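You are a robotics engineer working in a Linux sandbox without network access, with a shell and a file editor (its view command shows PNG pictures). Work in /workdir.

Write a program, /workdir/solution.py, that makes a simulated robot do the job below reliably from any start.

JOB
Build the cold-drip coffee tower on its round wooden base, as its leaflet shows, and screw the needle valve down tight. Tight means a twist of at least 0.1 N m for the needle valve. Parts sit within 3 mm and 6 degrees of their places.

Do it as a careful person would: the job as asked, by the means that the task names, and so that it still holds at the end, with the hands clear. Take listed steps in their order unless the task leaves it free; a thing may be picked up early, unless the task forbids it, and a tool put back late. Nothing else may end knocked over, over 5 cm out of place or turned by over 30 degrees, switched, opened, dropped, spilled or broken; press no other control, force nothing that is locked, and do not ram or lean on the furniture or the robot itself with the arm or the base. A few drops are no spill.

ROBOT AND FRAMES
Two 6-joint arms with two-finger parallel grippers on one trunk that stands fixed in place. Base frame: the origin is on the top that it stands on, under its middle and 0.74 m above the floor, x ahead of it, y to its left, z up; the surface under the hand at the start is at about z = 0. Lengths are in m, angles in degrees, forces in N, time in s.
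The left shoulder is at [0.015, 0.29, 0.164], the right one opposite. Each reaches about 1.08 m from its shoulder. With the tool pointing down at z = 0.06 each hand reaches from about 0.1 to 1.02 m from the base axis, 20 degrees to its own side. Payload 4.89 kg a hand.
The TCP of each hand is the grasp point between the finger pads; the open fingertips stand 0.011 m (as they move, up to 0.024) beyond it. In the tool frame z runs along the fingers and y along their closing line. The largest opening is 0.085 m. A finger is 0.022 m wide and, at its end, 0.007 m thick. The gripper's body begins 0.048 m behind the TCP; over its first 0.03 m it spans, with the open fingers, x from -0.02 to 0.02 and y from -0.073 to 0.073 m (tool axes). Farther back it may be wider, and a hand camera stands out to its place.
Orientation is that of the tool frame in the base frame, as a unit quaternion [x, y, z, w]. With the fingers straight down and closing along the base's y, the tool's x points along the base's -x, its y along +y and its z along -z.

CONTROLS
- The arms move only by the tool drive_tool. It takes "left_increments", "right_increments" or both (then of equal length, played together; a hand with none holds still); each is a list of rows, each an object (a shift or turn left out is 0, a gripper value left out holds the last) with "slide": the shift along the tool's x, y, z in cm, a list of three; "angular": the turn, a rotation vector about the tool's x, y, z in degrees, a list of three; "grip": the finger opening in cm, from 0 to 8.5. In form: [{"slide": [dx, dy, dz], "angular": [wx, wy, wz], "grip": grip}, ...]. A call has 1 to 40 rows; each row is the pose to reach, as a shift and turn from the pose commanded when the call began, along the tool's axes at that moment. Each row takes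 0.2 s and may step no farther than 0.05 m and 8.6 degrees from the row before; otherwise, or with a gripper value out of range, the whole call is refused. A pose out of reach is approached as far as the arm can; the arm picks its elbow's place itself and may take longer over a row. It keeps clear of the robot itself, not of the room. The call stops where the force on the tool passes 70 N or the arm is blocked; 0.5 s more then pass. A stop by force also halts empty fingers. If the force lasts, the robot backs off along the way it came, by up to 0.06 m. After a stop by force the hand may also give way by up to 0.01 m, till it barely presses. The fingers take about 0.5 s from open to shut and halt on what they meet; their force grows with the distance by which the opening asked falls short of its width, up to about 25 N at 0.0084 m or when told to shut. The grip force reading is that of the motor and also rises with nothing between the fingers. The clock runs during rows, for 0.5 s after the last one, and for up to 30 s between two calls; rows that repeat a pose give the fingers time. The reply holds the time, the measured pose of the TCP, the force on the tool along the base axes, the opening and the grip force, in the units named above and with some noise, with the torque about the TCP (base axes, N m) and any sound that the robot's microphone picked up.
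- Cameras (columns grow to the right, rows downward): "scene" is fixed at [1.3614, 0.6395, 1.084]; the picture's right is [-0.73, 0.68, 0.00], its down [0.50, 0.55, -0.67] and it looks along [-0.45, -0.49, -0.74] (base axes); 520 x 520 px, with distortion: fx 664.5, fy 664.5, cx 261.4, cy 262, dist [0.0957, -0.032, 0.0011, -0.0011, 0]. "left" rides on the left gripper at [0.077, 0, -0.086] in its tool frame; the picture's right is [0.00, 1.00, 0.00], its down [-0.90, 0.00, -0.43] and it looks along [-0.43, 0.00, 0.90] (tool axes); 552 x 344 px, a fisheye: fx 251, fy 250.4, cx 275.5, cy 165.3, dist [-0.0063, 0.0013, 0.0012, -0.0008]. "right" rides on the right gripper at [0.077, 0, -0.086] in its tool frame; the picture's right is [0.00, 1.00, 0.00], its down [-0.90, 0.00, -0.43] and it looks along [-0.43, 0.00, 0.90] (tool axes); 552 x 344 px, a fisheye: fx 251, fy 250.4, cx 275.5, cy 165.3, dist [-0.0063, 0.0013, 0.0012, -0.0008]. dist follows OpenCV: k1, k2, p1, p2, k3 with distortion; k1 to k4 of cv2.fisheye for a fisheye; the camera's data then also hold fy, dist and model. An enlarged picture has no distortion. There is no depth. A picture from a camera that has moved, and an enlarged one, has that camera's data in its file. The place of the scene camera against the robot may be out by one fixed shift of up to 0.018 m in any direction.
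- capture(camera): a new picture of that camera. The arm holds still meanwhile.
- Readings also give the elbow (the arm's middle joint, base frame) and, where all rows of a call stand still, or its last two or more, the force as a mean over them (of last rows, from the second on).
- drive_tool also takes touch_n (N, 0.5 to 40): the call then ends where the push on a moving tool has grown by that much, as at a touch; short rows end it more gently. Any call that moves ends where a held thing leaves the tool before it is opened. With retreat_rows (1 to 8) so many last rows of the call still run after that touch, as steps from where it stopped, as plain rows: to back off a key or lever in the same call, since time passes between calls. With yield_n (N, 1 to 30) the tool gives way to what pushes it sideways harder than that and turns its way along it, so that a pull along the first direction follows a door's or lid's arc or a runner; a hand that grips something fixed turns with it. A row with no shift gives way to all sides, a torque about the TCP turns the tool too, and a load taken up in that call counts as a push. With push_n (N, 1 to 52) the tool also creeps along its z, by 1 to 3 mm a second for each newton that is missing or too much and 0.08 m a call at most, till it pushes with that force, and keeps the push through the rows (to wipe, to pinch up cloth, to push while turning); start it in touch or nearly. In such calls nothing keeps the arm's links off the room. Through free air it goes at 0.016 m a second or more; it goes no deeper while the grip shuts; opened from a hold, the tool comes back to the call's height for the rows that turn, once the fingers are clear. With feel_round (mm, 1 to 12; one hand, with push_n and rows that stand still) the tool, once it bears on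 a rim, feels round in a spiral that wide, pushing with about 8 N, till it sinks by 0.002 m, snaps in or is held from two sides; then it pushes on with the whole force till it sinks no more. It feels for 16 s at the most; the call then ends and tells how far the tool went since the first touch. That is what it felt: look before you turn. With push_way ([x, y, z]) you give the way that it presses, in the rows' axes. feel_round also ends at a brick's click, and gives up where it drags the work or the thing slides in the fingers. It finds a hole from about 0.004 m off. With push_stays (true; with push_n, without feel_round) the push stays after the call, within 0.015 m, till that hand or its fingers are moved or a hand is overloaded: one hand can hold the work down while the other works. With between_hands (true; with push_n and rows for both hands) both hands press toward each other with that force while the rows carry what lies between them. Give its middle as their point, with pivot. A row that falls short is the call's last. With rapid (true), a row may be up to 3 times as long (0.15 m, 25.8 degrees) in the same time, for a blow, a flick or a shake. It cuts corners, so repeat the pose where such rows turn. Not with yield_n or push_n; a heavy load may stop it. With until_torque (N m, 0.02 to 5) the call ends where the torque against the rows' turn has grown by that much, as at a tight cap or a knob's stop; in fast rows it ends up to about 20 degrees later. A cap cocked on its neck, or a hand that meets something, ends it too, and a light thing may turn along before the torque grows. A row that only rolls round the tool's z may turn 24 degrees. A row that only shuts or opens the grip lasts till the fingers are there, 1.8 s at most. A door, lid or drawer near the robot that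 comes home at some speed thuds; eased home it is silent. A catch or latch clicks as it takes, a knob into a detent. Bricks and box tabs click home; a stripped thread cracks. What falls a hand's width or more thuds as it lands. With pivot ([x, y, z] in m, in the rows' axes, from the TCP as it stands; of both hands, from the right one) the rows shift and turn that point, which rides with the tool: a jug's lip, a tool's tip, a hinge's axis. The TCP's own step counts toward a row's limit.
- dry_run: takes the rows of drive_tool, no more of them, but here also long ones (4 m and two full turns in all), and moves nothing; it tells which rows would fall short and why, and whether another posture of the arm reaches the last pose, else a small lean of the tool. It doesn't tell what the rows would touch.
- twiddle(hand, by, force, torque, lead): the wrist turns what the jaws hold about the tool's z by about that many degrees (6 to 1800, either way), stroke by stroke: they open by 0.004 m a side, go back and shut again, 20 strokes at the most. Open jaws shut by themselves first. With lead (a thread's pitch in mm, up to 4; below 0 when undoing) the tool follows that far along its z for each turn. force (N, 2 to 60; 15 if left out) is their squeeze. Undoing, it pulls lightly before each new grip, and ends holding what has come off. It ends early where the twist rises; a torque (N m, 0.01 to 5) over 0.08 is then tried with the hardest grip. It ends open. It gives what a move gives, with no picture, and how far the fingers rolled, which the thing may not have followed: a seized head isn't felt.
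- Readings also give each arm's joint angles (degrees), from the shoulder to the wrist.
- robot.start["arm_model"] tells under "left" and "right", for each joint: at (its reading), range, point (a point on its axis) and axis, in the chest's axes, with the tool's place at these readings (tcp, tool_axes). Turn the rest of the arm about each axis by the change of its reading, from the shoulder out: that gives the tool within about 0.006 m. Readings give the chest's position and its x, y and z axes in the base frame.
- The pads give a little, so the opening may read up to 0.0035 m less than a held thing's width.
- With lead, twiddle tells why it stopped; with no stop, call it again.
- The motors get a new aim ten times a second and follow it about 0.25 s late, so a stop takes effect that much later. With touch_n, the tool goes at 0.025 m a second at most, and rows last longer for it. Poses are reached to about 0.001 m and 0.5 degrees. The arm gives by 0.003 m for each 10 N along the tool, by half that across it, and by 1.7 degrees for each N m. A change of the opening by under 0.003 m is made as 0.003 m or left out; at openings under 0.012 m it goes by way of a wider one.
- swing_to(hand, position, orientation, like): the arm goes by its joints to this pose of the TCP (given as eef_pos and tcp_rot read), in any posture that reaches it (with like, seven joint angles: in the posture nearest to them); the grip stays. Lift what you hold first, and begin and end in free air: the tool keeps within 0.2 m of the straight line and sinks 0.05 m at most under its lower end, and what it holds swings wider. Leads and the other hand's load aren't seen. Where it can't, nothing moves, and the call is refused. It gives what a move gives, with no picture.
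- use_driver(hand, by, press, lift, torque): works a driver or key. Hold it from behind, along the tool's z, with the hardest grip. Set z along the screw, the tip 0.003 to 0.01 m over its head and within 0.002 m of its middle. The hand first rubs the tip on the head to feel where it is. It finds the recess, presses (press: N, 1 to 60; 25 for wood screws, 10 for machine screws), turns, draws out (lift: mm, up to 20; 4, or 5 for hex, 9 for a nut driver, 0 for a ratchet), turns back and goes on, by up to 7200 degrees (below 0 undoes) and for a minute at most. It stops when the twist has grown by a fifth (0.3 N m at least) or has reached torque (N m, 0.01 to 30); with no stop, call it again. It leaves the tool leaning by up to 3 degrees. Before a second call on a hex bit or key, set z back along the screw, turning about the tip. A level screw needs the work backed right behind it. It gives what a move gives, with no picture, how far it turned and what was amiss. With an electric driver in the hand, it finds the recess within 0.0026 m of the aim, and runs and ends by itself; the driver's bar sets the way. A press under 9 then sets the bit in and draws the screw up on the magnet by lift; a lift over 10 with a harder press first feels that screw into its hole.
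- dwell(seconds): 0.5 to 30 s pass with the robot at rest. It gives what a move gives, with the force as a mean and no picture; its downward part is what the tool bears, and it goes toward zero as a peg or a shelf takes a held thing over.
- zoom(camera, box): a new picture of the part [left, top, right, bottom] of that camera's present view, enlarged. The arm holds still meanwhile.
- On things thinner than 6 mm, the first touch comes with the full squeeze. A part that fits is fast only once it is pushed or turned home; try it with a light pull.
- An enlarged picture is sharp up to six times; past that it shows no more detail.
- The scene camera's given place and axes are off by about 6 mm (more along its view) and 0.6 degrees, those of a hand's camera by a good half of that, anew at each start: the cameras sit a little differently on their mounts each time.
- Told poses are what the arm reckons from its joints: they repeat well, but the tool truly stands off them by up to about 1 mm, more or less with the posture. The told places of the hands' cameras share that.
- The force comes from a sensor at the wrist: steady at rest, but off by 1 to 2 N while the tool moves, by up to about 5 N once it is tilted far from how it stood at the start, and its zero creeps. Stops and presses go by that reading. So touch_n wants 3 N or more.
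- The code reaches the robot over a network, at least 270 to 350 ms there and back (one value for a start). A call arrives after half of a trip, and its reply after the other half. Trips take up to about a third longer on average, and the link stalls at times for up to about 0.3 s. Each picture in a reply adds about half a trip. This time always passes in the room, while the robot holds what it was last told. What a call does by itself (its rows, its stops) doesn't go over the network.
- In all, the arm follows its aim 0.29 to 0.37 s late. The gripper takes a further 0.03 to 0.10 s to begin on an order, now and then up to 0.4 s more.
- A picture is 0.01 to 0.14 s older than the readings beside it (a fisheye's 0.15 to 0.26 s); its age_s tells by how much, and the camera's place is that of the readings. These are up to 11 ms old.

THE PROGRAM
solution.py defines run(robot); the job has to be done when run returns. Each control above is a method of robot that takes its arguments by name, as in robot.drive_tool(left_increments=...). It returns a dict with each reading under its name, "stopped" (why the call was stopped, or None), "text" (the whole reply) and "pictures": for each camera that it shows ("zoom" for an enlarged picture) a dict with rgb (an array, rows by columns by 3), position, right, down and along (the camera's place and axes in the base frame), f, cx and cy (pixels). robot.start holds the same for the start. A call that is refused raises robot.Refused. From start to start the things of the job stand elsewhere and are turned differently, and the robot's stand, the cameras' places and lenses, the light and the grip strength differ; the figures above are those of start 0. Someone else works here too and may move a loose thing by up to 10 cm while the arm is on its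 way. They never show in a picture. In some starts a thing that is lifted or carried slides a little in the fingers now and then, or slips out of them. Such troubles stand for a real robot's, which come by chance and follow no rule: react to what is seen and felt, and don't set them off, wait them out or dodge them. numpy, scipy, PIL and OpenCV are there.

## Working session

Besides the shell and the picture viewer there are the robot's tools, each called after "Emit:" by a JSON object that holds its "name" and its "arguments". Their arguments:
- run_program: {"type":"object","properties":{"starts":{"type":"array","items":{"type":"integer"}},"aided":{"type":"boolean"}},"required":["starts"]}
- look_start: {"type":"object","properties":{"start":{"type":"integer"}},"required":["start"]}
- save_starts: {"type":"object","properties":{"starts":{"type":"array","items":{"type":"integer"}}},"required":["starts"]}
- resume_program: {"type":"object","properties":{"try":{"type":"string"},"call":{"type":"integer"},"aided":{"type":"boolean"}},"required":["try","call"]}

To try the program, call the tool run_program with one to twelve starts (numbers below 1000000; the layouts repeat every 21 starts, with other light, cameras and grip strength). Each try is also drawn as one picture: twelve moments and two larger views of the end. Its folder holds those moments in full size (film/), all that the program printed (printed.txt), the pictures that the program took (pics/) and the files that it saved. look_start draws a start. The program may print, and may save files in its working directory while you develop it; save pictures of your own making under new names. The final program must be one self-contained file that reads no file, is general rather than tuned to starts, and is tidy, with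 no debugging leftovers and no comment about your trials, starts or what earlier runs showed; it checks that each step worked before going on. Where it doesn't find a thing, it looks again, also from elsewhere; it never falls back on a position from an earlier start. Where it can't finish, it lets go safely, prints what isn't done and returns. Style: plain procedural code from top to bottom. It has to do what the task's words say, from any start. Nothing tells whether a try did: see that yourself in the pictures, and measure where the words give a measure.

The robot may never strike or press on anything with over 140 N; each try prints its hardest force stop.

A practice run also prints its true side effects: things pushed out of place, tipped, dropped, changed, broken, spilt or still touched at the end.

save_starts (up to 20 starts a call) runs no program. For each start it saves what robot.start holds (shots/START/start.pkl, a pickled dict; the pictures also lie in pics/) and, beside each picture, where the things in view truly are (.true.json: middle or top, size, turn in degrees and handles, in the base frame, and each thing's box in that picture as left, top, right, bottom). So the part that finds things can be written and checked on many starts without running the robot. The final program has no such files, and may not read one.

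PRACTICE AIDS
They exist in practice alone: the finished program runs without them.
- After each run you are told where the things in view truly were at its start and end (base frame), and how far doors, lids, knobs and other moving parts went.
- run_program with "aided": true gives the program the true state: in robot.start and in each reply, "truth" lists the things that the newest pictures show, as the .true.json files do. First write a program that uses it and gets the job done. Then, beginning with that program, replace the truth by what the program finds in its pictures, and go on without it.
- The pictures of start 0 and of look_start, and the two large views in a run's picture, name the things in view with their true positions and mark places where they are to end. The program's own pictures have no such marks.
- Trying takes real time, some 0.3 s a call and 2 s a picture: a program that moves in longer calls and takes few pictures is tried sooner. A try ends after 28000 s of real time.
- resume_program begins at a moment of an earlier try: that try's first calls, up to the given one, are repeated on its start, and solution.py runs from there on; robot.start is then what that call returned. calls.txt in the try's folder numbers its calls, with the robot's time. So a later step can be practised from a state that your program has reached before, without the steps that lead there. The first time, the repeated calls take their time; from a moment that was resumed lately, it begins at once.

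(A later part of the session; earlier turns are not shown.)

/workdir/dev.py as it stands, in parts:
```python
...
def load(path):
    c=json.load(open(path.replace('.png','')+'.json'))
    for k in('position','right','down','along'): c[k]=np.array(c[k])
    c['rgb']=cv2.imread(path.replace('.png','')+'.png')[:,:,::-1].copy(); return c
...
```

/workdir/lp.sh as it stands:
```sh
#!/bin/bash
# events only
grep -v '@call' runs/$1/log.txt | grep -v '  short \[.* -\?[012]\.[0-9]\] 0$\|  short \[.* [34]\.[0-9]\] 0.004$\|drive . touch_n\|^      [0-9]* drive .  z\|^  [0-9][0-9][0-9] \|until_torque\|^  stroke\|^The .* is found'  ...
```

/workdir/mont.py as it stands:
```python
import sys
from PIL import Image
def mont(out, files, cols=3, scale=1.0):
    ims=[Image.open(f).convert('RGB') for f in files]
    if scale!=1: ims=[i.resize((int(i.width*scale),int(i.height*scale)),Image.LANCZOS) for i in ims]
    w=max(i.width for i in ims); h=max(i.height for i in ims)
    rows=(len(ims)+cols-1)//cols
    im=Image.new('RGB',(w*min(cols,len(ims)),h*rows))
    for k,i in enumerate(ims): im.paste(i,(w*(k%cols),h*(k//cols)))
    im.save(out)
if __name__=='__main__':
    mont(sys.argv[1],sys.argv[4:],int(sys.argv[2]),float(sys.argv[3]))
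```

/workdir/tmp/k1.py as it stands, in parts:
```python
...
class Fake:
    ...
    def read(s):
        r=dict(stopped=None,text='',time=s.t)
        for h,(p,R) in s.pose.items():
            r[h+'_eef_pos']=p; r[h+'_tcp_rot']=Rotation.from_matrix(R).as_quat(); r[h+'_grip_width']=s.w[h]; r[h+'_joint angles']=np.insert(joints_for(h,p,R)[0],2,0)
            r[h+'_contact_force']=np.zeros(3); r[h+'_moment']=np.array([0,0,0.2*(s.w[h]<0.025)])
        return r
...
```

View /workdir/tmp/m.png

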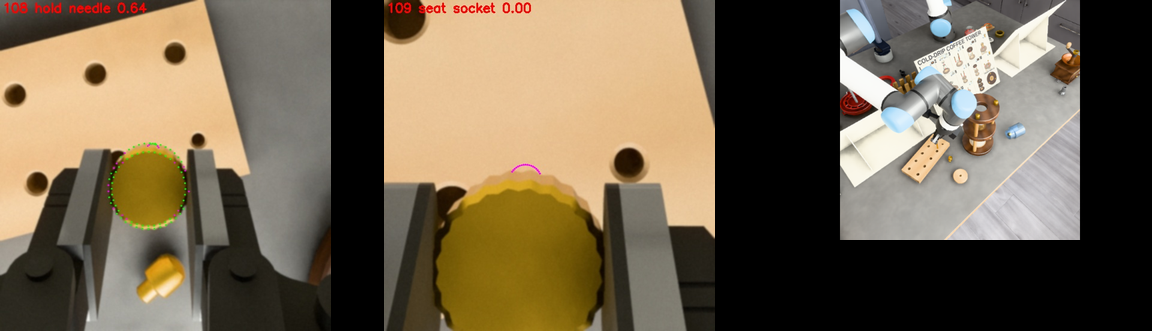

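```bash
cd /workdir && grep -n "socket\|needle" runs/045_start24/log.txt | head -24 | cut -c1-150; sed -n '284,312p' runs/045_start24/log.txt | cut -c1-150; python3 - <<'E'
import pickle
T=pickle.load(open('/workdir/runs/045_start24/truth.pkl','rb'))
print([(t['name'],[round(c,3) for c in t['centre']]) for t in T if 'post' not in t['name']])
E
```

```text
1:{np.str_('vessel'): 0.6, np.str_('filter'): 0.6, np.str_('funnel'): 0.6, 'finial': 0.3, 'needle': 0.45}
40:plan take needle merit=0.975 hand=right number=14 turn=30 width=0.022 opening=0.036 lean=-10 style=0
42:  013 look needle agree 0.53 view 0.87 d=[2.9 -0.1 -0.5] rot=[-0.3 -1.5 -0.0] at [734.1 -163.4 5.3]
47:  014 hold needle agree 0.64 view 0.95 d=[-0.5 -0.7 -1.3] rot=[-0.7 0.3 -0.1] at [921.5 -190.0 28.0]
54:  017 hold needle agree 0.63 view 0.92 d=[0.6 0.9 0.1] rot=[0.2 -0.1 0.0] at [869.7 -164.2 28.7]
59:  020 hold needle agree 0.64 view 0.92 d=[-0.8 0.3 0.1] rot=[0.0 -0.1 0.0] at [733.5 -162.5 39.5]
60:  021 seat socket agree 0.00 view 0.00 d=[0.0 0.0 0.0] rot=[0.0 0.0 0.0] at [733.8 -162.9 22.5]
64:  022 look needle agree 0.60 view 0.86 d=[0.2 0.1 -0.1] rot=[-3.1 3.1 -0.0] at [733.9 -162.8 5.7]
295:plan take needle merit=0.897 hand=right number=13 turn=60 width=0.022 opening=0.036 lean=-15 style=0
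297:  102 look needle agree 0.62 view 0.86 d=[-0.6 -0.3 -0.2] rot=[-0.0 0.8 -0.0] at [733.3 -163.1 5.6]
302:  103 hold needle agree 0.59 view 0.95 d=[-0.2 -17.0 -3.1] rot=[-11.9 0.4 0.3] at [754.9 -120.5 35.9]
305:  104 hold needle agree 0.68 view 0.94 d=[1.1 -1.4 0.3] rot=[-0.8 -0.6 0.0] at [756.8 -106.5 39.4]
311:  108 hold needle agree 0.64 view 0.96 d=[-1.4 -0.2 0.1] rot=[-0.0 1.0 0.0] at [732.8 -162.3 40.4]
312:  109 seat socket agree 0.00 view 0.00 d=[0.0 0.0 0.0] rot=[0.0 0.0 0.0] at [733.8 -162.9 22.5]
317:  110 hold needle agree 0.65 view 0.95 d=[-0.1 0.1 -0.1] rot=[0.0 0.2 -0.0] at [733.7 -162.5 39.1]
318:  111 seat socket agree 0.00 view 0.00 d=[0.0 0.0 0.0] rot=[0.0 0.0 0.0] at [733.8 -162.9 22.5]
323:  112 hold needle agree 0.63 view 0.95 d=[0.1 0.1 -0.1] rot=[0.0 -0.1 -0.0] at [733.9 -162.7 39.7]
324:  113 seat socket agree 0.00 view 0.00 d=[0.0 0.0 0.0] rot=[0.0 0.0 0.0] at [733.8 -162.9 22.5]
329:  114 hold needle agree 0.64 view 0.95 d=[-0.0 0.0 -0.1] rot=[0.0 0.0 -0.0] at [733.5 -162.7 39.1]
330:  115 seat socket agree 0.00 view 0.00 d=[0.0 0.0 0.0] rot=[0.0 0.0 0.0] at [733.8 -162.9 22.5]
335:  116 hold needle agree 0.65 view 0.95 d=[-0.0 0.1 -0.1] rot=[0.0 0.0 -0.0] at [733.6 -163.0 39.5]
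336:  117 seat socket agree 0.00 view 0.00 d=[0.0 0.0 0.0] rot=[0.0 0.0 0.0] at [733.8 -162.9 22.5]
341:  118 hold needle agree 0.64 view 0.97 d=[-0.2 -0.2 0.2] rot=[0.1 0.1 -0.0] at [732.8 -163.0 39.2]
342:  119 seat socket agree 0.00 view 0.00 d=[0.0 0.0 0.0] rot=[0.0 0.0 0.0] at [733.8 -162.9 22.5]
   @call 402 t 946.5
  098 look finial agree 0.81 view 1.00 d=[-0.3 -0.0 0.2] rot=[0.0 0.0 0.0] at [705.3 -396.5 0.2]
      406 drive r touch_n z=38.7 F=[-0.4 1.2 0.5] M=[-0.15 -0.10 0.11] w=32.3 g=0 
      407 drive r  z=39.1 F=[-0.5 1.8 1.3] M=[-0.17 -0.11 0.09] w=17.6 g=36 
  099 hold finial agree 0.64 view 0.89 d=[0.2 0.7 -0.2] rot=[0.4 -0.2 -0.0] at [846.0 -54.7 264.2]
  100 seat ring agree 0.66 view 0.78 d=[-0.0 -0.2 -0.2] rot=[0.0 0.0 0.2] at [819.6 -9.8 229.8]
      414 drive r touch_n z=283.5 F=[-0.7 -0.5 0.6] M=[-0.02 -0.10 -0.03] w=17.6 g=36 
  short [0.6 0.0 3.6] 0.004
  TRUTH @415 finial now at [847 -57 254]
      415 drive r  z=283.5 F=[-0.9 -0.6 0.9] M=[0.01 -0.11 -0.04] w=24.3 g=0 
  101 done finial agree 0.81 view 1.00 d=[1.0 -0.5 1.0] rot=[-0.1 -0.0 0.0] at [847.8 -56.9 241.5]
plan take needle merit=0.897 hand=right number=13 turn=60 width=0.022 opening=0.036 lean=-15 style=0
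   @call 417 t 976.1
  102 look needle agree 0.62 view 0.86 d=[-0.6 -0.3 -0.2] rot=[-0.0 0.8 -0.0] at [733.3 -163.1 5.6]
      421 drive r touch_n z=109.7 F=[0.0 1.7 -0.8] M=[-0.26 -0.01 -0.03] w=36.5 g=0 
      422 drive r  z=110.1 F=[0.0 1.6 -0.2] M=[-0.20 -0.06 -0.01] w=22.1 g=36 
plan pull finial right [0.9] [270.0] [-12.0] [-17.3 10.0]
   @call 423 t 999.7
  103 hold needle agree 0.59 view 0.95 d=[-0.2 -17.0 -3.1] rot=[-11.9 0.4 0.3] at [754.9 -120.5 35.9]
plan pull finial right [1.0] [310.0] [0.0] [-17.3 10.0]
   @call 425 t 1007.6
  104 hold needle agree 0.68 view 0.94 d=[1.1 -1.4 0.3] rot=[-0.8 -0.6 0.0] at [756.8 -106.5 39.4]
  105 look finial agree 0.00 view 0.00 d=[0.0 0.0 0.0] rot=[0.0 0.0 0.0] at [766.6 -111.7 0.0]
  106 suspects finial @432 0.58/1.0[802 -159 9]z0.0 0.55/1.0[799 -155 14]z1.0 0.38/1.0[800 -156 14]z-1.0
  107 examine finial @440 0.62/1.0[804 -159 1]z-0.0 0.62/1.0[804 -159 1]z-0.0 0.62/1.0[804 -159 1]z-0.0
  search finial 1 [803.5 -158.9 1.2] [-0.7 0.7 -0.0] 0.6247
The finial is found, fallen over.
  108 hold needle agree 0.64 view 0.96 d=[-1.4 -0.2 0.1] rot=[-0.0 1.0 0.0] at [732.8 -162.3 40.4]
  109 seat socket agree 0.00 view 0.00 d=[0.0 0.0 0.0] rot=[0.0 0.0 0.0] at [733.8 -162.9 22.5]
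[('tower base', [0.82, -0.01, 0.01]), ('brass finial', [0.705, -0.397, 0.013]), ('brass finial', [0.767, -0.112, 0.013]), ('brass finial', [0.805, -0.337, 0.013]), ('tower ring', [0.928, 0.259, 0.01]), ('tower ring', [0.739, 0.351, 0.01]), ('small carafe', [0.77, 0.158, 0.036]), ('drip funnel', [0.692, -0.028, 0.009]), ('amber coffee chamber', [0.951, 0.116, 0.033]), ('stemmed filter', [0.963, -0.29, 0.027])]
```

```bash
cd /workdir && cat src/i_plan.py | sed -n 1,127p; sed -n '418,427p' runs/045_start24/calls.txt; python3 mont.py tmp/m.png 3 0.6 runs/045_start24/ov102.jpg runs/045_start24/ov103.jpg runs/045_start24/ov022.jpg
```

```text
# ---------------------------------------------------------------- choosing grasps

# A grasp is a lean of the fingers from the part's axis and a style: deep or shallow, on a part that stands or lies, or on its head.
DEEP, SHALLOW, LAID_DEEP, LAID_SHALLOW, UPENDED = range(5)
LEANS, STYLES = np.array([(lean, style) for style, (least, most) in enumerate([(0, 80), (0, 80), (40, 120), (40, 110), (130, 170)])
                          for lean in range(-most, most + 1, 5) if abs(lean) >= least]).T
GAPS = (0.014, 0.007)


def grasps_for(kind):
    """For each grasp, the tool's pose in the frame of the part that it pinches."""
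    width, covered, lowest, spare = np.array(GRIPS[kind]) * MM
    axes, slant = tool_axes(0.0, LEANS), np.radians(abs(LEANS))
    aside, beyond = np.clip(LEANS / 45, -1, 1) * 0.007, np.clip(abs(LEANS) / 30 - 1.5, 0, 1) * 0.005
    height = np.maximum(covered + beyond, lowest + (0.011 - abs(aside)) * np.sin(slant) + beyond * np.cos(slant)) + (STYLES == SHALLOW) * spare
    pinch = np.c_[0 * height, np.full(len(height), 0.0442 * (kind == "ring")), height]
    # On a fallen part, the pads' lowest corner dips past its axis; a shallow grasp leaves room to tilt the hand.
    fallen = STYLES >= LAID_DEEP
    dip, rise = np.where(STYLES == LAID_SHALLOW, 0.2, 0.4)[fallen] * min(width, 0.025), np.tan(slant[fallen])
    pinch[fallen, 0] = dip * np.sign(LEANS[fallen])
    pinch[fallen, 2] = covered + 0.004 + np.where(rise > 0, np.minimum(dip * rise, 0.022 * np.sin(slant[fallen])), -dip / rise)
    pinch[STYLES == UPENDED, 2] = HEIGHT[kind] - 0.002 - 0.022 * np.sin(slant[STYLES == UPENDED])
    aside[fallen], beyond[fallen] = -0.011 * np.sign(LEANS[fallen] * rise), 0
    return pinch - np.einsum("nij,nj->ni", axes, np.c_[aside, 0 * aside, fingertip(width) - beyond]), axes


def spins(thing):
    """The turns about a part's axis from which it can be held."""
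    if lies(thing):
        return np.degrees(np.arctan2(thing["axes"][2, 1], thing["axes"][2, 0])) + np.array([0, 180, -9, 9, 171, 189])
    return np.arange(0, 360, 10.0)


def poses_round(thing, grasps, turns):
    """The tool poses, by grasp and turn, of grasps that are turned about the part's axis."""
    axes = thing["axes"] @ Rotation.from_euler("z", np.reshape(turns, (-1, 1)), degrees=True).as_matrix()
    return thing["foot"] + np.einsum("tij,gj->gti", axes, np.reshape(grasps[0], (-1, 3))), axes @ np.reshape(grasps[1], (-1, 1, 3, 3))


def ease(job, hand, places, axes, opening, shifts, skip=(), watched=True):
    """How comfortably a hand stands in these poses when shifted in these ways: 1 at best, and 0 or less where it cannot."""
    shape, places, axes = places.shape[:-1], places.reshape(-1, 3), axes.reshape(-1, 3, 3)
    merit, balls = np.where(axes[:, 2, 2] < -0.15, 1.0, -1.0), gripper_balls(opening)
    for shift in shifts:
        merit[np.isnan(joints_for(hand, places + shift, axes)).any(1)] = -1
    for shift in shifts:
        alive = np.flatnonzero(merit > 0)
        if len(alive):
            q = joints_for(hand, places[alive] + shift, axes[alive])
            arm, near, table = clearances(job, hand, q, balls, skip)
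            joints = np.min([q[:, 2] - 12, (q[:, 4] - 13) / 2, (167 - q[:, 4]) / 2, (174 - abs(q[:, 5])) / 0.8], 0)
            merit[alive] = np.min([merit[alive], (arm - 0.004) / 0.02, (near - 0.0007) / 0.005, (table - 0.0007) / 0.001, joints / 16], 0)
    for failed_hand, p, failed_axes in job["shunned"]:
        merit[(failed_hand == hand) & (np.linalg.norm((places - p)[:, :2], axis=1) < 0.04) & (angle_between(axes, failed_axes) < 20)] *= 0.6
    steep = np.degrees(np.arccos(axes[:, 2] @ CAMERA_IN_TOOL / np.linalg.norm(CAMERA_IN_TOOL)))
    return (merit * np.interp(steep * watched, [45, 80, 130], [1, 0.55, 0.1])).reshape(shape)


def lift_for(thing):
    """How far to lift a part straight up before it may go anywhere."""
    if thing["foot"][2] < 0.003 or is_fallen(thing):
        return 0.05 if lies(thing) and thing["kind"] in GLASS else 0.035
    return max(0.055, thing["seat"]["depth"] + 0.014 if "seat" in thing and thing["foot"][2] > 0.05 else 0)


def taking_merits(job, hand, thing, pose, gap, wanted=slice(None)):
    """By grasp and turn: how well a hand can take a part that rests in this pose, or put it down so."""
    places, axes = poses_round(pose, [g[wanted] for g in grasps_for(thing["kind"])], spins(pose))
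    merits = np.full((len(LEANS), places.shape[1]), -1.0)
    merits[wanted] = ease(job, hand, places, axes, GRIPS[thing["kind"]][0] * MM + gap, np.outer([0, 1, 0.5], lift_for(pose) * UP), [thing])
    return merits * (1 - 0.15 * (gap < max(GAPS)))


def setting_merits(job, hand, thing, seat, grasps, turns):
    """By grasp and turn: how well a hand can bring a part to its seat, and from how far above to let it slide home."""
    places, axes = poses_round(seat, grasps, turns)
    shorts = np.array(seat.get("shorts", [0])) * MM
    merits = np.array([(1 - 15 * short) * ease(job, hand, places, axes, GRIPS[seat["kind"]][0] * MM + 0.006,
                                              np.outer([short, seat["depth"] + 0.014, (short + seat["depth"]) / 2 + 0.007], UP), [thing])
                       for short in shorts])
    return merits.max(0), shorts[merits.argmax(0)]


def seat_merits(job, thing, seat):
    """For each hand, by grasp and by the turn at which it takes the part: how well it can then set it in its seat."""
    merits = {}
    for hand in SIDE:
        table = setting_merits(job, hand, thing, seat, grasps_for(seat["kind"]), spins(seat))[0]
        merits[hand] = np.tile(table.reshape(len(LEANS), 3, -1).max(1), 3) if "holes" in seat else table.max(1, keepdims=True)
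    return merits


def plan_grasp(job, thing, after=None, pose=None):
    """The best way to take a part, given how well each grasp serves afterwards; its merit is 0 if there is none."""
    pose, best, width = pose or thing, {"merit": 0.0}, GRIPS[thing["kind"]][0] * MM
    tip_hidden = (thing["kind"] == "needle") & (abs(LEANS + 35) < 12)
    style = np.array([0, 0, 1, 0.8, 0] if lies(pose) else [0, 0, 0, 0, 1] if is_fallen(pose) else [1, 0.7, 0, 0, 0])[STYLES]
    worth = (style * (1 - 0.5 * tip_hidden) * np.interp(abs(LEANS + 4), [0, 60, 125], [1, 0.75, 0.6]))[:, None]
    for hand in SIDE:
        later = np.ones_like(worth) if after is None else after[hand]
        for gap in GAPS:
            wanted = (later * worth).max(1) * (1 - 0.15 * (gap < max(GAPS))) > best["merit"]
            if wanted.any():
                merits = np.minimum(taking_merits(job, hand, thing, pose, gap, wanted), later) * worth
                grasp, turn = np.unravel_index(merits.argmax(), merits.shape)
                if merits.max() > best["merit"]:
                    best = {"merit": merits.max(), "hand": hand, "number": grasp, "grasp": [g[grasp] for g in grasps_for(thing["kind"])],
                            "turn": spins(pose)[turn], "width": width, "opening": width + gap}
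    return best


def seats_of(base):
    """Where each part of the tower belongs, in the order of the leaflet."""
    seats = []
    holes = HOLES @ base["axes"].T
    holes = holes[base.setdefault("order", np.argsort(-holes[:, 0]))]
    for number, (kind, height, depth) in enumerate(STEPS):
        nth = STEPS[:number].count((kind, height, depth))
        seat = {"kind": kind, "foot": base["foot"] + [0, 0, height * MM], "axes": base["axes"], "depth": depth * MM,
                "shorts": SHORTS.get(kind, [0])}
        if kind in ("post", "finial"):
            seat["foot"] = seat["foot"] + holes[nth]
        if kind == "ring":
            seat["holes"] = True
        seats.append(seat)
    return seats
418 991.9 s drive_tool
419 992.2 s zoom
420 993.6 s drive_tool
421 996.5 s drive_tool
422 997.8 s drive_tool
423 999.7 s drive_tool
424 1007.6 s drive_tool
425 1007.9 s zoom
426 1011.4 s drive_tool
427 1011.8 s zoom
```

View /workdir/tmp/m.png

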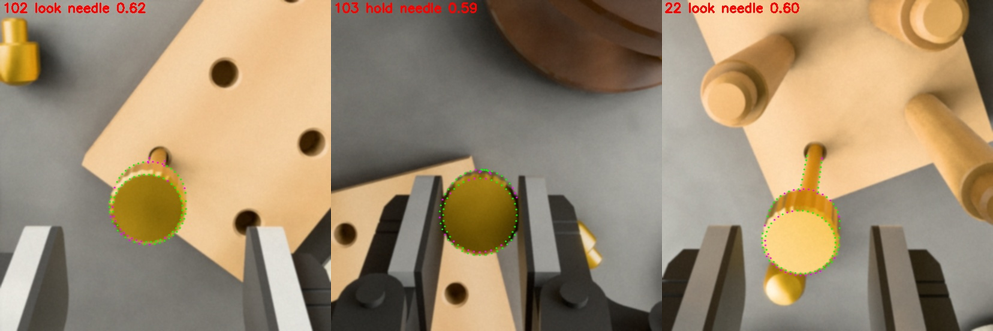

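```bash
cd /workdir && python3 - <<'E'
import glob,re,os
for d in sorted(glob.glob('runs/0[34]*_start*')):
    f=d+'/log.txt' if os.path.exists(d+'/log.txt') else d+'/printed.txt'
    if not os.path.exists(f): continue
    L=open(f).read().split('\n'); out=[]
    for i,l in enumerate(L):
        m=re.search(r'the (\w+) has slipped',l)
        if m and 'Trying' in l and not any('INJECTED' in x for x in L[max(i-2,0):i]):
            ctx=[re.sub(r'.*TRUTH @\d+ \w+ now at','',x) for x in L[max(i-3,0):i+8] if 'TRUTH' in x and m.group(1) in x]
            out.append(m.group(1)+''.join(ctx[-1:]))
    if out: print(d[5:],out)
E
sed -n 156,167p src/h_find.py; sed -n 8,57p src/h_find.py; sed -n 29,50p src/j_survey.py
```

```text
043_start22 ['needle', 'finial']
043_start32 ['funnel']
043_start39 ['finial', 'finial']
043_start40 ['lid']
044_start22 ['needle', 'finial [747 732 9]', 'finial [928 70 9]']
044_start39 ['needle']
044_start40 ['chamber [911 227 28]', 'finial [959 -336 9]', 'finial [877 -266 9]']
045_start26 ['chamber [824 203 28]']
045_start30 ['carafe [787 293 36]', 'funnel [890 89 9]']
def find_rack(pictures, area):
    """The rack, and the posts and the needle that stand in it."""
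    grid = grid_over(area, STEP)
    maps = {kind: score_map(pictures, {"kind": kind, "axes": np.eye(3)}, grid + [0, 0, z], STEP, 1) for kind, _, _, z in RACK_PLACES[-2:]}
    best = (0.0, None, None)
    for turn in np.arange(0, 360, 1.0):
        total = sum(np.roll(maps[kind], -np.round(turned(turn)[:2, :2] @ [x, y] / STEP).astype(int), (0, 1)) for kind, x, y, _ in RACK_PLACES)
        best = max(best, (total.max() / len(RACK_PLACES), turn, total.argmax()), key=lambda b: b[0])
    if best[0] < 0.27:
        return None, []
    rack = {"foot": grid.reshape(-1, 3)[best[2]], "axes": turned(best[1]), "block": RACK}
    return rack, [{"kind": kind, "foot": rack["foot"] + rack["axes"] @ place, "axes": np.eye(3)} for kind, *place in RACK_PLACES]
def colour_at(picture, points):
    """The logarithms of brightness, red over green and green over blue, at a table of points."""
    uv = pixels(picture, points)
    red, green, blue = np.moveaxis(np.concatenate([sample(picture["rgb"], uv[k:k + 30000]) for k in range(0, len(uv), 30000)]) + 8, -1, 0)
    return np.log(np.stack([(red + green + blue) / 3, red / green, green / blue], -1))


def grid_over(area, step, height=0.0):
    x, y = np.meshgrid(np.arange(area[0][0], area[1][0], step), np.arange(area[0][1], area[1][1], step), indexing="ij")
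    return np.stack([x, y, np.full(x.shape, height)], -1)


def table_colour(picture):
    """The colour of the table in a picture."""
    if "table" not in picture:
        ground = on_level(picture, grid_over([[0, 0], picture["rgb"].shape[1::-1]], 12)[..., :2], 0.0).reshape(-1, 3)
        inside = (ground[:, 0] > 0.67) & (ground[:, 0] < 1.02)
        colours = colour_at(picture, ground[inside if inside.sum() > 100 else slice(None), None])[:, 0]
        greyness = abs(colours[:, 1:]).sum(1) + (colours[:, 0] < 4.2)
        picture["table"] = np.median(colours[greyness < max(0.25, np.percentile(greyness, 20))], 0)
    return picture["table"]


def has_colour(picture, model, places):
    """At which places of its foot a part's colour would be where the picture shows it."""
    (r, z), limits = COLOURS[model["kind"]]
    around = np.arange(7) * 2 * np.pi / 7
    spots = np.c_[r * np.cos(around), r * np.sin(around), z + 0 * around] * MM @ model["axes"].T
    colours = colour_at(picture, places[:, None] + spots) - table_colour(picture)
    return ((colours > np.array(limits)[:, 0]) & (colours < np.array(limits)[:, 1])).all(-1).sum(1) >= 4


def score_map(pictures, model, grid, step, slack=0):
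    """For each place of a grid, how well the pictures that show it agree with the model standing there."""
    total, views = np.zeros(grid.shape[:2]), np.zeros(grid.shape[:2])
    for picture in pictures:
        places = grid[1::3, 1::3]
        rise = HEIGHT[model["kind"]] * model["axes"][:, 2]
        shown = in_frame(picture, pixels(picture, places + 0.2 * rise), 12) & in_frame(picture, pixels(picture, places + 0.9 * rise), 12)
        likely, scores = shown.copy(), np.zeros(total.shape)
        if shown.any() and model["kind"] in COLOURS:
            likely[shown] = has_colour(picture, model, places[shown])
        shown, likely = (cv2.resize(np.uint8(m), total.shape[::-1], interpolation=cv2.INTER_NEAREST) > 0
                         for m in (shown, shown & ndimage.binary_dilation(likely)))
        if likely.any():
            scores[likely] = scan(picture, model, grid[likely], step).clip(0)
            total += (ndimage.maximum_filter(scores, 1 + 2 * slack) if slack else scores)**2
        views += shown
    return np.sqrt(total / (views + 0.3))

def make_out(job, low, high):
    """Find the parts and the leaflets in these pictures; tells which parts are missing."""
    marks = find_parts(low, {kind: COUNTS[kind] for kind in ("base", "ring", "funnel", "filter", "lid", "chamber")}, WORK_AREA, slack=2)
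    for slack in (5, 1.5):
        calibrate(job, low, marks, slack)
    rack, things = find_rack(low, WORK_AREA)
    if rack is None:
        return ["rack"]
    job["blocks"] = [rack]
    things += find_parts(low, {kind: count for kind, count in COUNTS.items() if kind != "finial"}, WORK_AREA, things)
    things += find_parts(low, {"finial": COUNTS["finial"]}, WORK_AREA, things, fallen=True)
    calibrate(job, low, things, 1.0)
    needle = things[len(RACK_PLACES) - 1]
    rack["foot"] = np.mean([post["foot"] - rack["axes"] @ place[1:] for post, place in zip(things, RACK_PLACES[:-1])], 0)
    needle["foot"] = rack["foot"] + rack["axes"] @ RACK_PLACES[-1][1:]
    socket = {"kind": "socket", "foot": needle["foot"] * [1, 1, 0] + RACK[2] * UP, "axes": np.eye(3)}
    needle["home"] = {**as_seat("needle", needle), "on": [socket]}
    for picture in high:
        remount(picture, job["mount"][picture["hand"]])
    job["things"], job["leaflets"], job["fences"] = things, find_leaflets(high), find_fences(low, things)
    return [kind for kind, count in COUNTS.items() for _ in range(count - sum(t["kind"] == kind for t in things))]
```

```bash
cd /workdir && bash lp.sh 045_start26 70 | cut -c1-2600; echo; grep -n "mount" runs/045_start26/log.txt | cut -c1-120; ./py -c "import scipy; print(scipy.__version__)"
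```

```text
{np.str_('vessel'): 0.6, np.str_('lid'): 0.6, np.str_('carafe'): 0.6, ;survey [] 4;surveyed;learnt;pull sieve left [0.9] [130] [-12] [-21.2 21.2];INJECTED needle [843 -65 53] @ 68;!! the needle has slipped out of the fingers.;search needle 1 [755.4 -120.6 -0.5] [-1 0.1 0.2] 0.5215;staged;@89 carafe [827 -12 52];@104 funnel [827 -12 90];@119 post [856 36 68];short [-0.1 -0.2 7.6] 0;short [-0.4 -0.4 6.5] 0;short [0.9 -0.2 6.4] 0;short [0.1 1.5 8.9] 0;@173 post [852 -59 68];short [-0.4 -0.3 6.3] 0;@197 post [772 -9 68];@219 ring [827 -11 125];!! the chamber has slipped out of the fingers.;@228 chamber [824 203 28];search chamber 1 [822.7 201.5 26.8] [-0.1 1 0.2] 0.6186;take chamber merit=0.639 hand=left turn=179 width=0.055 lean=-65 style;@246 chamber [827 -10 140];short [-0.3 0.1 20.8] 0.021;@262 filter [827 -10 138];!! the sieve is out of reach.;!! the sieve is out of reach.;!! the sieve is out of reach.;!! the sieve is out of reach.;!! the sieve is out of reach.;!! the sieve is out of reach.;!! the sieve is out of reach.;Traceback (most recent call last):;File "/workdir/src/n_build.py", line 29, in persist;return action(job, *arguments);File "/workdir/src/n_build.py", line 57, in build_step;raise Trouble(f"the {seat['kind']} is out of reach");devjob.Trouble: the sieve is out of reach;

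5:  001 mount base agree 0.63 view 1.00 d=[-2.5 -1.9 -0.4] rot=[0.0 0.0 -0.4] at [824.5 -13.6 -0.4]
6:  002 mount base agree 0.66 view 1.00 d=[-0.8 -1.6 -0.6] rot=[0.0 0.0 -0.2] at [826.2 -13.3 -0.6]
7:  003 mount base agree 0.67 view 1.00 d=[-2.7 -0.0 -0.4] rot=[0.0 0.0 -0.4] at [824.3 -11.7 -0.4]
8:  004 mount base agree 0.61 view 1.00 d=[0.6 0.3 -0.0] rot=[0.0 0.0 -0.6] at [827.6 -11.4 -0.0]
9:  005 mount base agree 0.65 view 1.00 d=[0.3 0.7 -0.9] rot=[0.0 0.0 -0.5] at [827.3 -11.0 -0.9]
10:  006 mount base agree 0.62 view 1.00 d=[0.5 0.9 -0.9] rot=[0.0 0.0 -0.5] at [827.5 -10.7 -0.9]
1.16.1
```

```bash
cd /workdir && grep -v '@call' runs/045_start26/log.txt | awk '/post/{f=1} f' | sed -n 8,58p | cut -c1-135
```

```text
  short [0.5 0.7 -0.3] 0
  TRUTH @119 post now at [856 36 68]
      119 drive l  z=113.2 F=[0.4 0.3 -0.1] M=[-0.05 0.03 0.02] w=21.6 g=0 
  021 done post agree 0.67 view 0.92 d=[0.7 0.5 -0.7] rot=[-0.0 0.0 -0.0] at [854.4 34.1 9.8]
plan take post merit=0.996 hand=right number=15 turn=60 width=0.015 opening=0.029 lean=-5 style=0
  022 look post agree 0.65 view 0.82 d=[0.0 2.0 -4.3] rot=[0.0 0.0 0.0] at [688.4 -316.9 8.7]
      126 drive r touch_n z=117.0 F=[-0.7 -0.6 0.1] M=[0.09 -0.10 0.02] w=28.9 g=0 
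      127 drive r  z=117.2 F=[-0.5 0.4 0.3] M=[-0.04 -0.07 0.03] w=14.8 g=41 
  023 hold post agree 0.69 view 0.92 d=[1.1 -0.6 -0.8] rot=[-0.3 0.3 -0.0] at [853.1 -60.5 32.9]
  024 seat base agree 0.59 view 0.44 d=[1.6 2.2 -0.8] rot=[0.0 0.0 1.3] at [827.1 -10.2 -0.8]
      134 drive r touch_n z=123.0 F=[-0.4 -0.7 0.1] M=[-0.06 -0.05 0.02] w=14.8 g=41 stopped in row 7 (right hand): touch
      135 drive r touch_n z=123.1 F=[-0.6 -1.2 0.7] M=[-0.03 -0.01 0.02] w=14.8 g=41 stopped in row 4 (right hand): touch
      136 drive r touch_n z=123.1 F=[-1.0 -1.0 0.8] M=[-0.03 -0.05 0.03] w=14.8 g=41 stopped in row 4 (right hand): touch
  short [-0.1 -0.2 7.6] 0
  025 hold post agree 0.69 view 0.88 d=[-0.6 -0.3 -0.4] rot=[-0.1 0.1 -0.0] at [853.8 -56.6 33.4]
  026 seat base agree 0.59 view 0.46 d=[-0.1 -0.3 -0.8] rot=[0.0 0.0 -0.9] at [826.9 -10.5 -0.8]
      143 drive r touch_n z=122.6 F=[-0.3 -0.9 0.5] M=[-0.02 -0.04 0.03] w=14.8 g=41 stopped in row 8 (right hand): touch
      144 drive r touch_n z=122.4 F=[0.2 -1.5 0.2] M=[-0.04 -0.06 0.03] w=14.8 g=41 stopped in row 4 (right hand): touch
      145 drive r touch_n z=122.4 F=[-0.9 -0.4 -0.8] M=[0.05 -0.13 0.02] w=14.8 g=41 stopped in row 4 (right hand): touch
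  short [-0.4 -0.4 6.5] 0
  027 hold post agree 0.68 view 0.92 d=[0.7 -0.3 0.1] rot=[-0.6 -0.4 0.0] at [854.2 -58.3 33.2]
  028 seat base agree 0.60 view 0.44 d=[-0.1 0.3 -0.8] rot=[0.0 0.0 -0.2] at [826.9 -10.1 -0.8]
      152 drive r touch_n z=122.2 F=[-0.8 -0.8 0.0] M=[-0.05 -0.06 0.03] w=14.8 g=41 stopped in row 8 (right hand): touch
      153 drive r touch_n z=122.2 F=[-0.6 -0.6 0.3] M=[-0.05 -0.06 0.02] w=14.8 g=41 stopped in row 4 (right hand): touch
      154 drive r touch_n z=122.2 F=[-1.2 -1.0 0.0] M=[-0.02 -0.06 0.04] w=14.8 g=41 stopped in row 4 (right hand): touch
  short [0.9 -0.2 6.4] 0
  029 hold post agree 0.67 view 0.93 d=[0.4 -0.4 -0.0] rot=[-0.0 -0.0 0.0] at [853.8 -56.9 33.8]
  030 seat base agree 0.59 view 0.46 d=[0.6 0.0 -0.7] rot=[0.0 0.0 0.4] at [827.5 -10.2 -0.7]
      161 drive r touch_n z=124.7 F=[-0.7 -0.4 1.0] M=[0.06 -0.09 0.04] w=14.8 g=41 stopped in row 7 (right hand): touch
      162 drive r touch_n z=124.7 F=[-0.6 -0.5 0.9] M=[0.08 -0.09 0.03] w=14.8 g=41 stopped in row 4 (right hand): touch
      163 drive r touch_n z=124.7 F=[-0.5 -0.5 0.9] M=[0.07 -0.10 0.04] w=14.8 g=41 stopped in row 4 (right hand): touch
  short [0.1 1.5 8.9] 0
  031 hold post agree 0.68 view 0.91 d=[-0.2 0.2 -0.1] rot=[-0.0 -0.1 0.0] at [852.9 -57.4 33.9]
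  032 seat base agree 0.59 view 0.46 d=[-0.2 -0.1 -0.6] rot=[0.0 0.0 -0.2] at [827.1 -10.2 -0.6]
      170 drive r touch_n z=122.5 F=[-0.4 -0.8 0.2] M=[0.05 -0.17 0.05] w=14.8 g=41 stopped in row 8 (right hand): touch
      171 drive r touch_n z=122.5 F=[0.1 -0.6 -0.7] M=[0.08 0.01 0.01] w=14.8 g=41 stopped in row 4 (right hand): touch
      172 drive r touch_n z=115.2 F=[-0.3 -0.5 0.3] M=[0.09 -0.09 0.04] w=14.8 g=40 stopped in row 7 (right hand): touch
  short [-1.4 -0.1 -0.7] 0
  TRUTH @173 post now at [852 -59 68]
      173 drive r  z=115.1 F=[-0.4 -0.8 -0.1] M=[0.13 -0.06 0.04] w=21.6 g=0 
  033 done post agree 0.73 view 0.92 d=[-0.4 -1.5 -0.8] rot=[-0.3 -0.1 0.0] at [852.8 -59.0 9.7]
plan take post merit=0.996 hand=right number=15 turn=60 width=0.015 opening=0.029 lean=-5 style=0
  034 look post agree 0.63 view 0.96 d=[-0.5 0.3 -0.6] rot=[0.0 0.0 0.0] at [687.7 -276.7 12.4]
      179 drive r touch_n z=117.4 F=[-0.6 -0.1 -0.4] M=[0.01 -0.10 0.03] w=29.6 g=0 
      180 drive r  z=117.5 F=[-0.6 0.1 -0.2] M=[0.01 -0.08 0.04] w=14.8 g=41 
  035 hold post agree 0.62 view 0.89 d=[0.6 -0.1 -1.2] rot=[-0.2 -0.0 0.0] at [775.6 -9.1 32.5]
  036 seat base agree 0.66 view 0.31 d=[0.2 0.1 -0.4] rot=[0.0 0.0 -0.2] at [827.3 -10.1 -0.4]
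      187 drive r touch_n z=122.0 F=[-1.0 0.0 0.0] M=[0.13 -0.03 0.02] w=14.8 g=41 stopped in row 8 (right hand): touch
      188 drive r touch_n z=122.5 F=[-0.9 0.1 0.9] M=[0.13 -0.03 0.02] w=14.8 g=41 stopped in row 4 (right hand): touch
      189 drive r touch_n z=122.5 F=[-1.2 0.4 0.7] M=[0.15 -0.02 0.03] w=14.8 g=41 stopped in row 4 (right hand): touch
  short [-0.4 -0.3 6.3] 0
```

```bash
cd /workdir && grep -n "^  1[12][0-9] " runs/045_start30/log.txt | cut -c1-160 | sed -n 7,18p; python3 mont.py tmp/m.png 2 0.5 runs/045_start30/ov119.jpg runs/045_start30/ov120.jpg runs/045_start30/ov118.jpg runs/045_start30/ov125.jpg
```

```text
349:  116 done finial agree 0.76 view 1.00 d=[-0.5 1.1 0.2] rot=[-0.3 0.2 0.0] at [754.4 241.9 240.7]
352:  117 look finial agree 0.01 view 1.00 d=[-0.5 0.3 0.1] rot=[0.0 0.0 0.0] at [838.5 -105.6 0.3]
359:  118 look finial agree 0.01 view 1.00 d=[0.1 1.1 0.1] rot=[0.0 0.0 0.0] at [839.1 -104.8 0.3]
360:  119 suspects finial @480 0.59/0.9[876 -181 14]z1.0 0.46/1.0[781 -202 14]z1.0 0.46/1.0[783 -206 9]z0.0
361:  120 examine finial @485 0.67/0.3[882 -182 1]z1.0 0.65/0.3[880 -181 1]z1.0 0.54/0.9[877 -183 13]z-1.0
369:  121 look vessel agree 0.64 view 0.75 d=[1.3 -0.3 -1.4] rot=[0.0 0.0 0.0] at [879.0 -183.2 -1.4]
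374:  122 suspects vessel @495 0.57/1.0[813 -303 38]z1.0 0.11/1.0[785 -305 30]z0.0 0.08/1.0[845 -271 30]z0.0
375:  123 examine vessel @499 0.59/1.0[812 -302 38]z1.0 0.58/1.0[813 -302 35]z1.0 0.58/1.0[813 -302 38]z1.0
382:  124 look finial agree 0.02 view 1.00 d=[1.0 0.6 -0.0] rot=[0.0 0.0 0.0] at [878.4 -182.5 26.5]
391:  125 look finial agree 0.01 view 1.00 d=[0.1 0.4 -0.0] rot=[0.0 0.0 0.0] at [877.4 -182.7 26.5]
392:  126 suspects finial @511 0.58/1.0[784 -205 9]z0.0 0.56/1.0[783 -205 14]z1.0 0.45/1.0[781 -205 14]z-1.0
393:  127 examine finial @515 0.61/1.0[784 -206 9]z0.0 0.61/1.0[784 -206 9]z0.0 0.61/1.0[784 -206 9]z0.0
```

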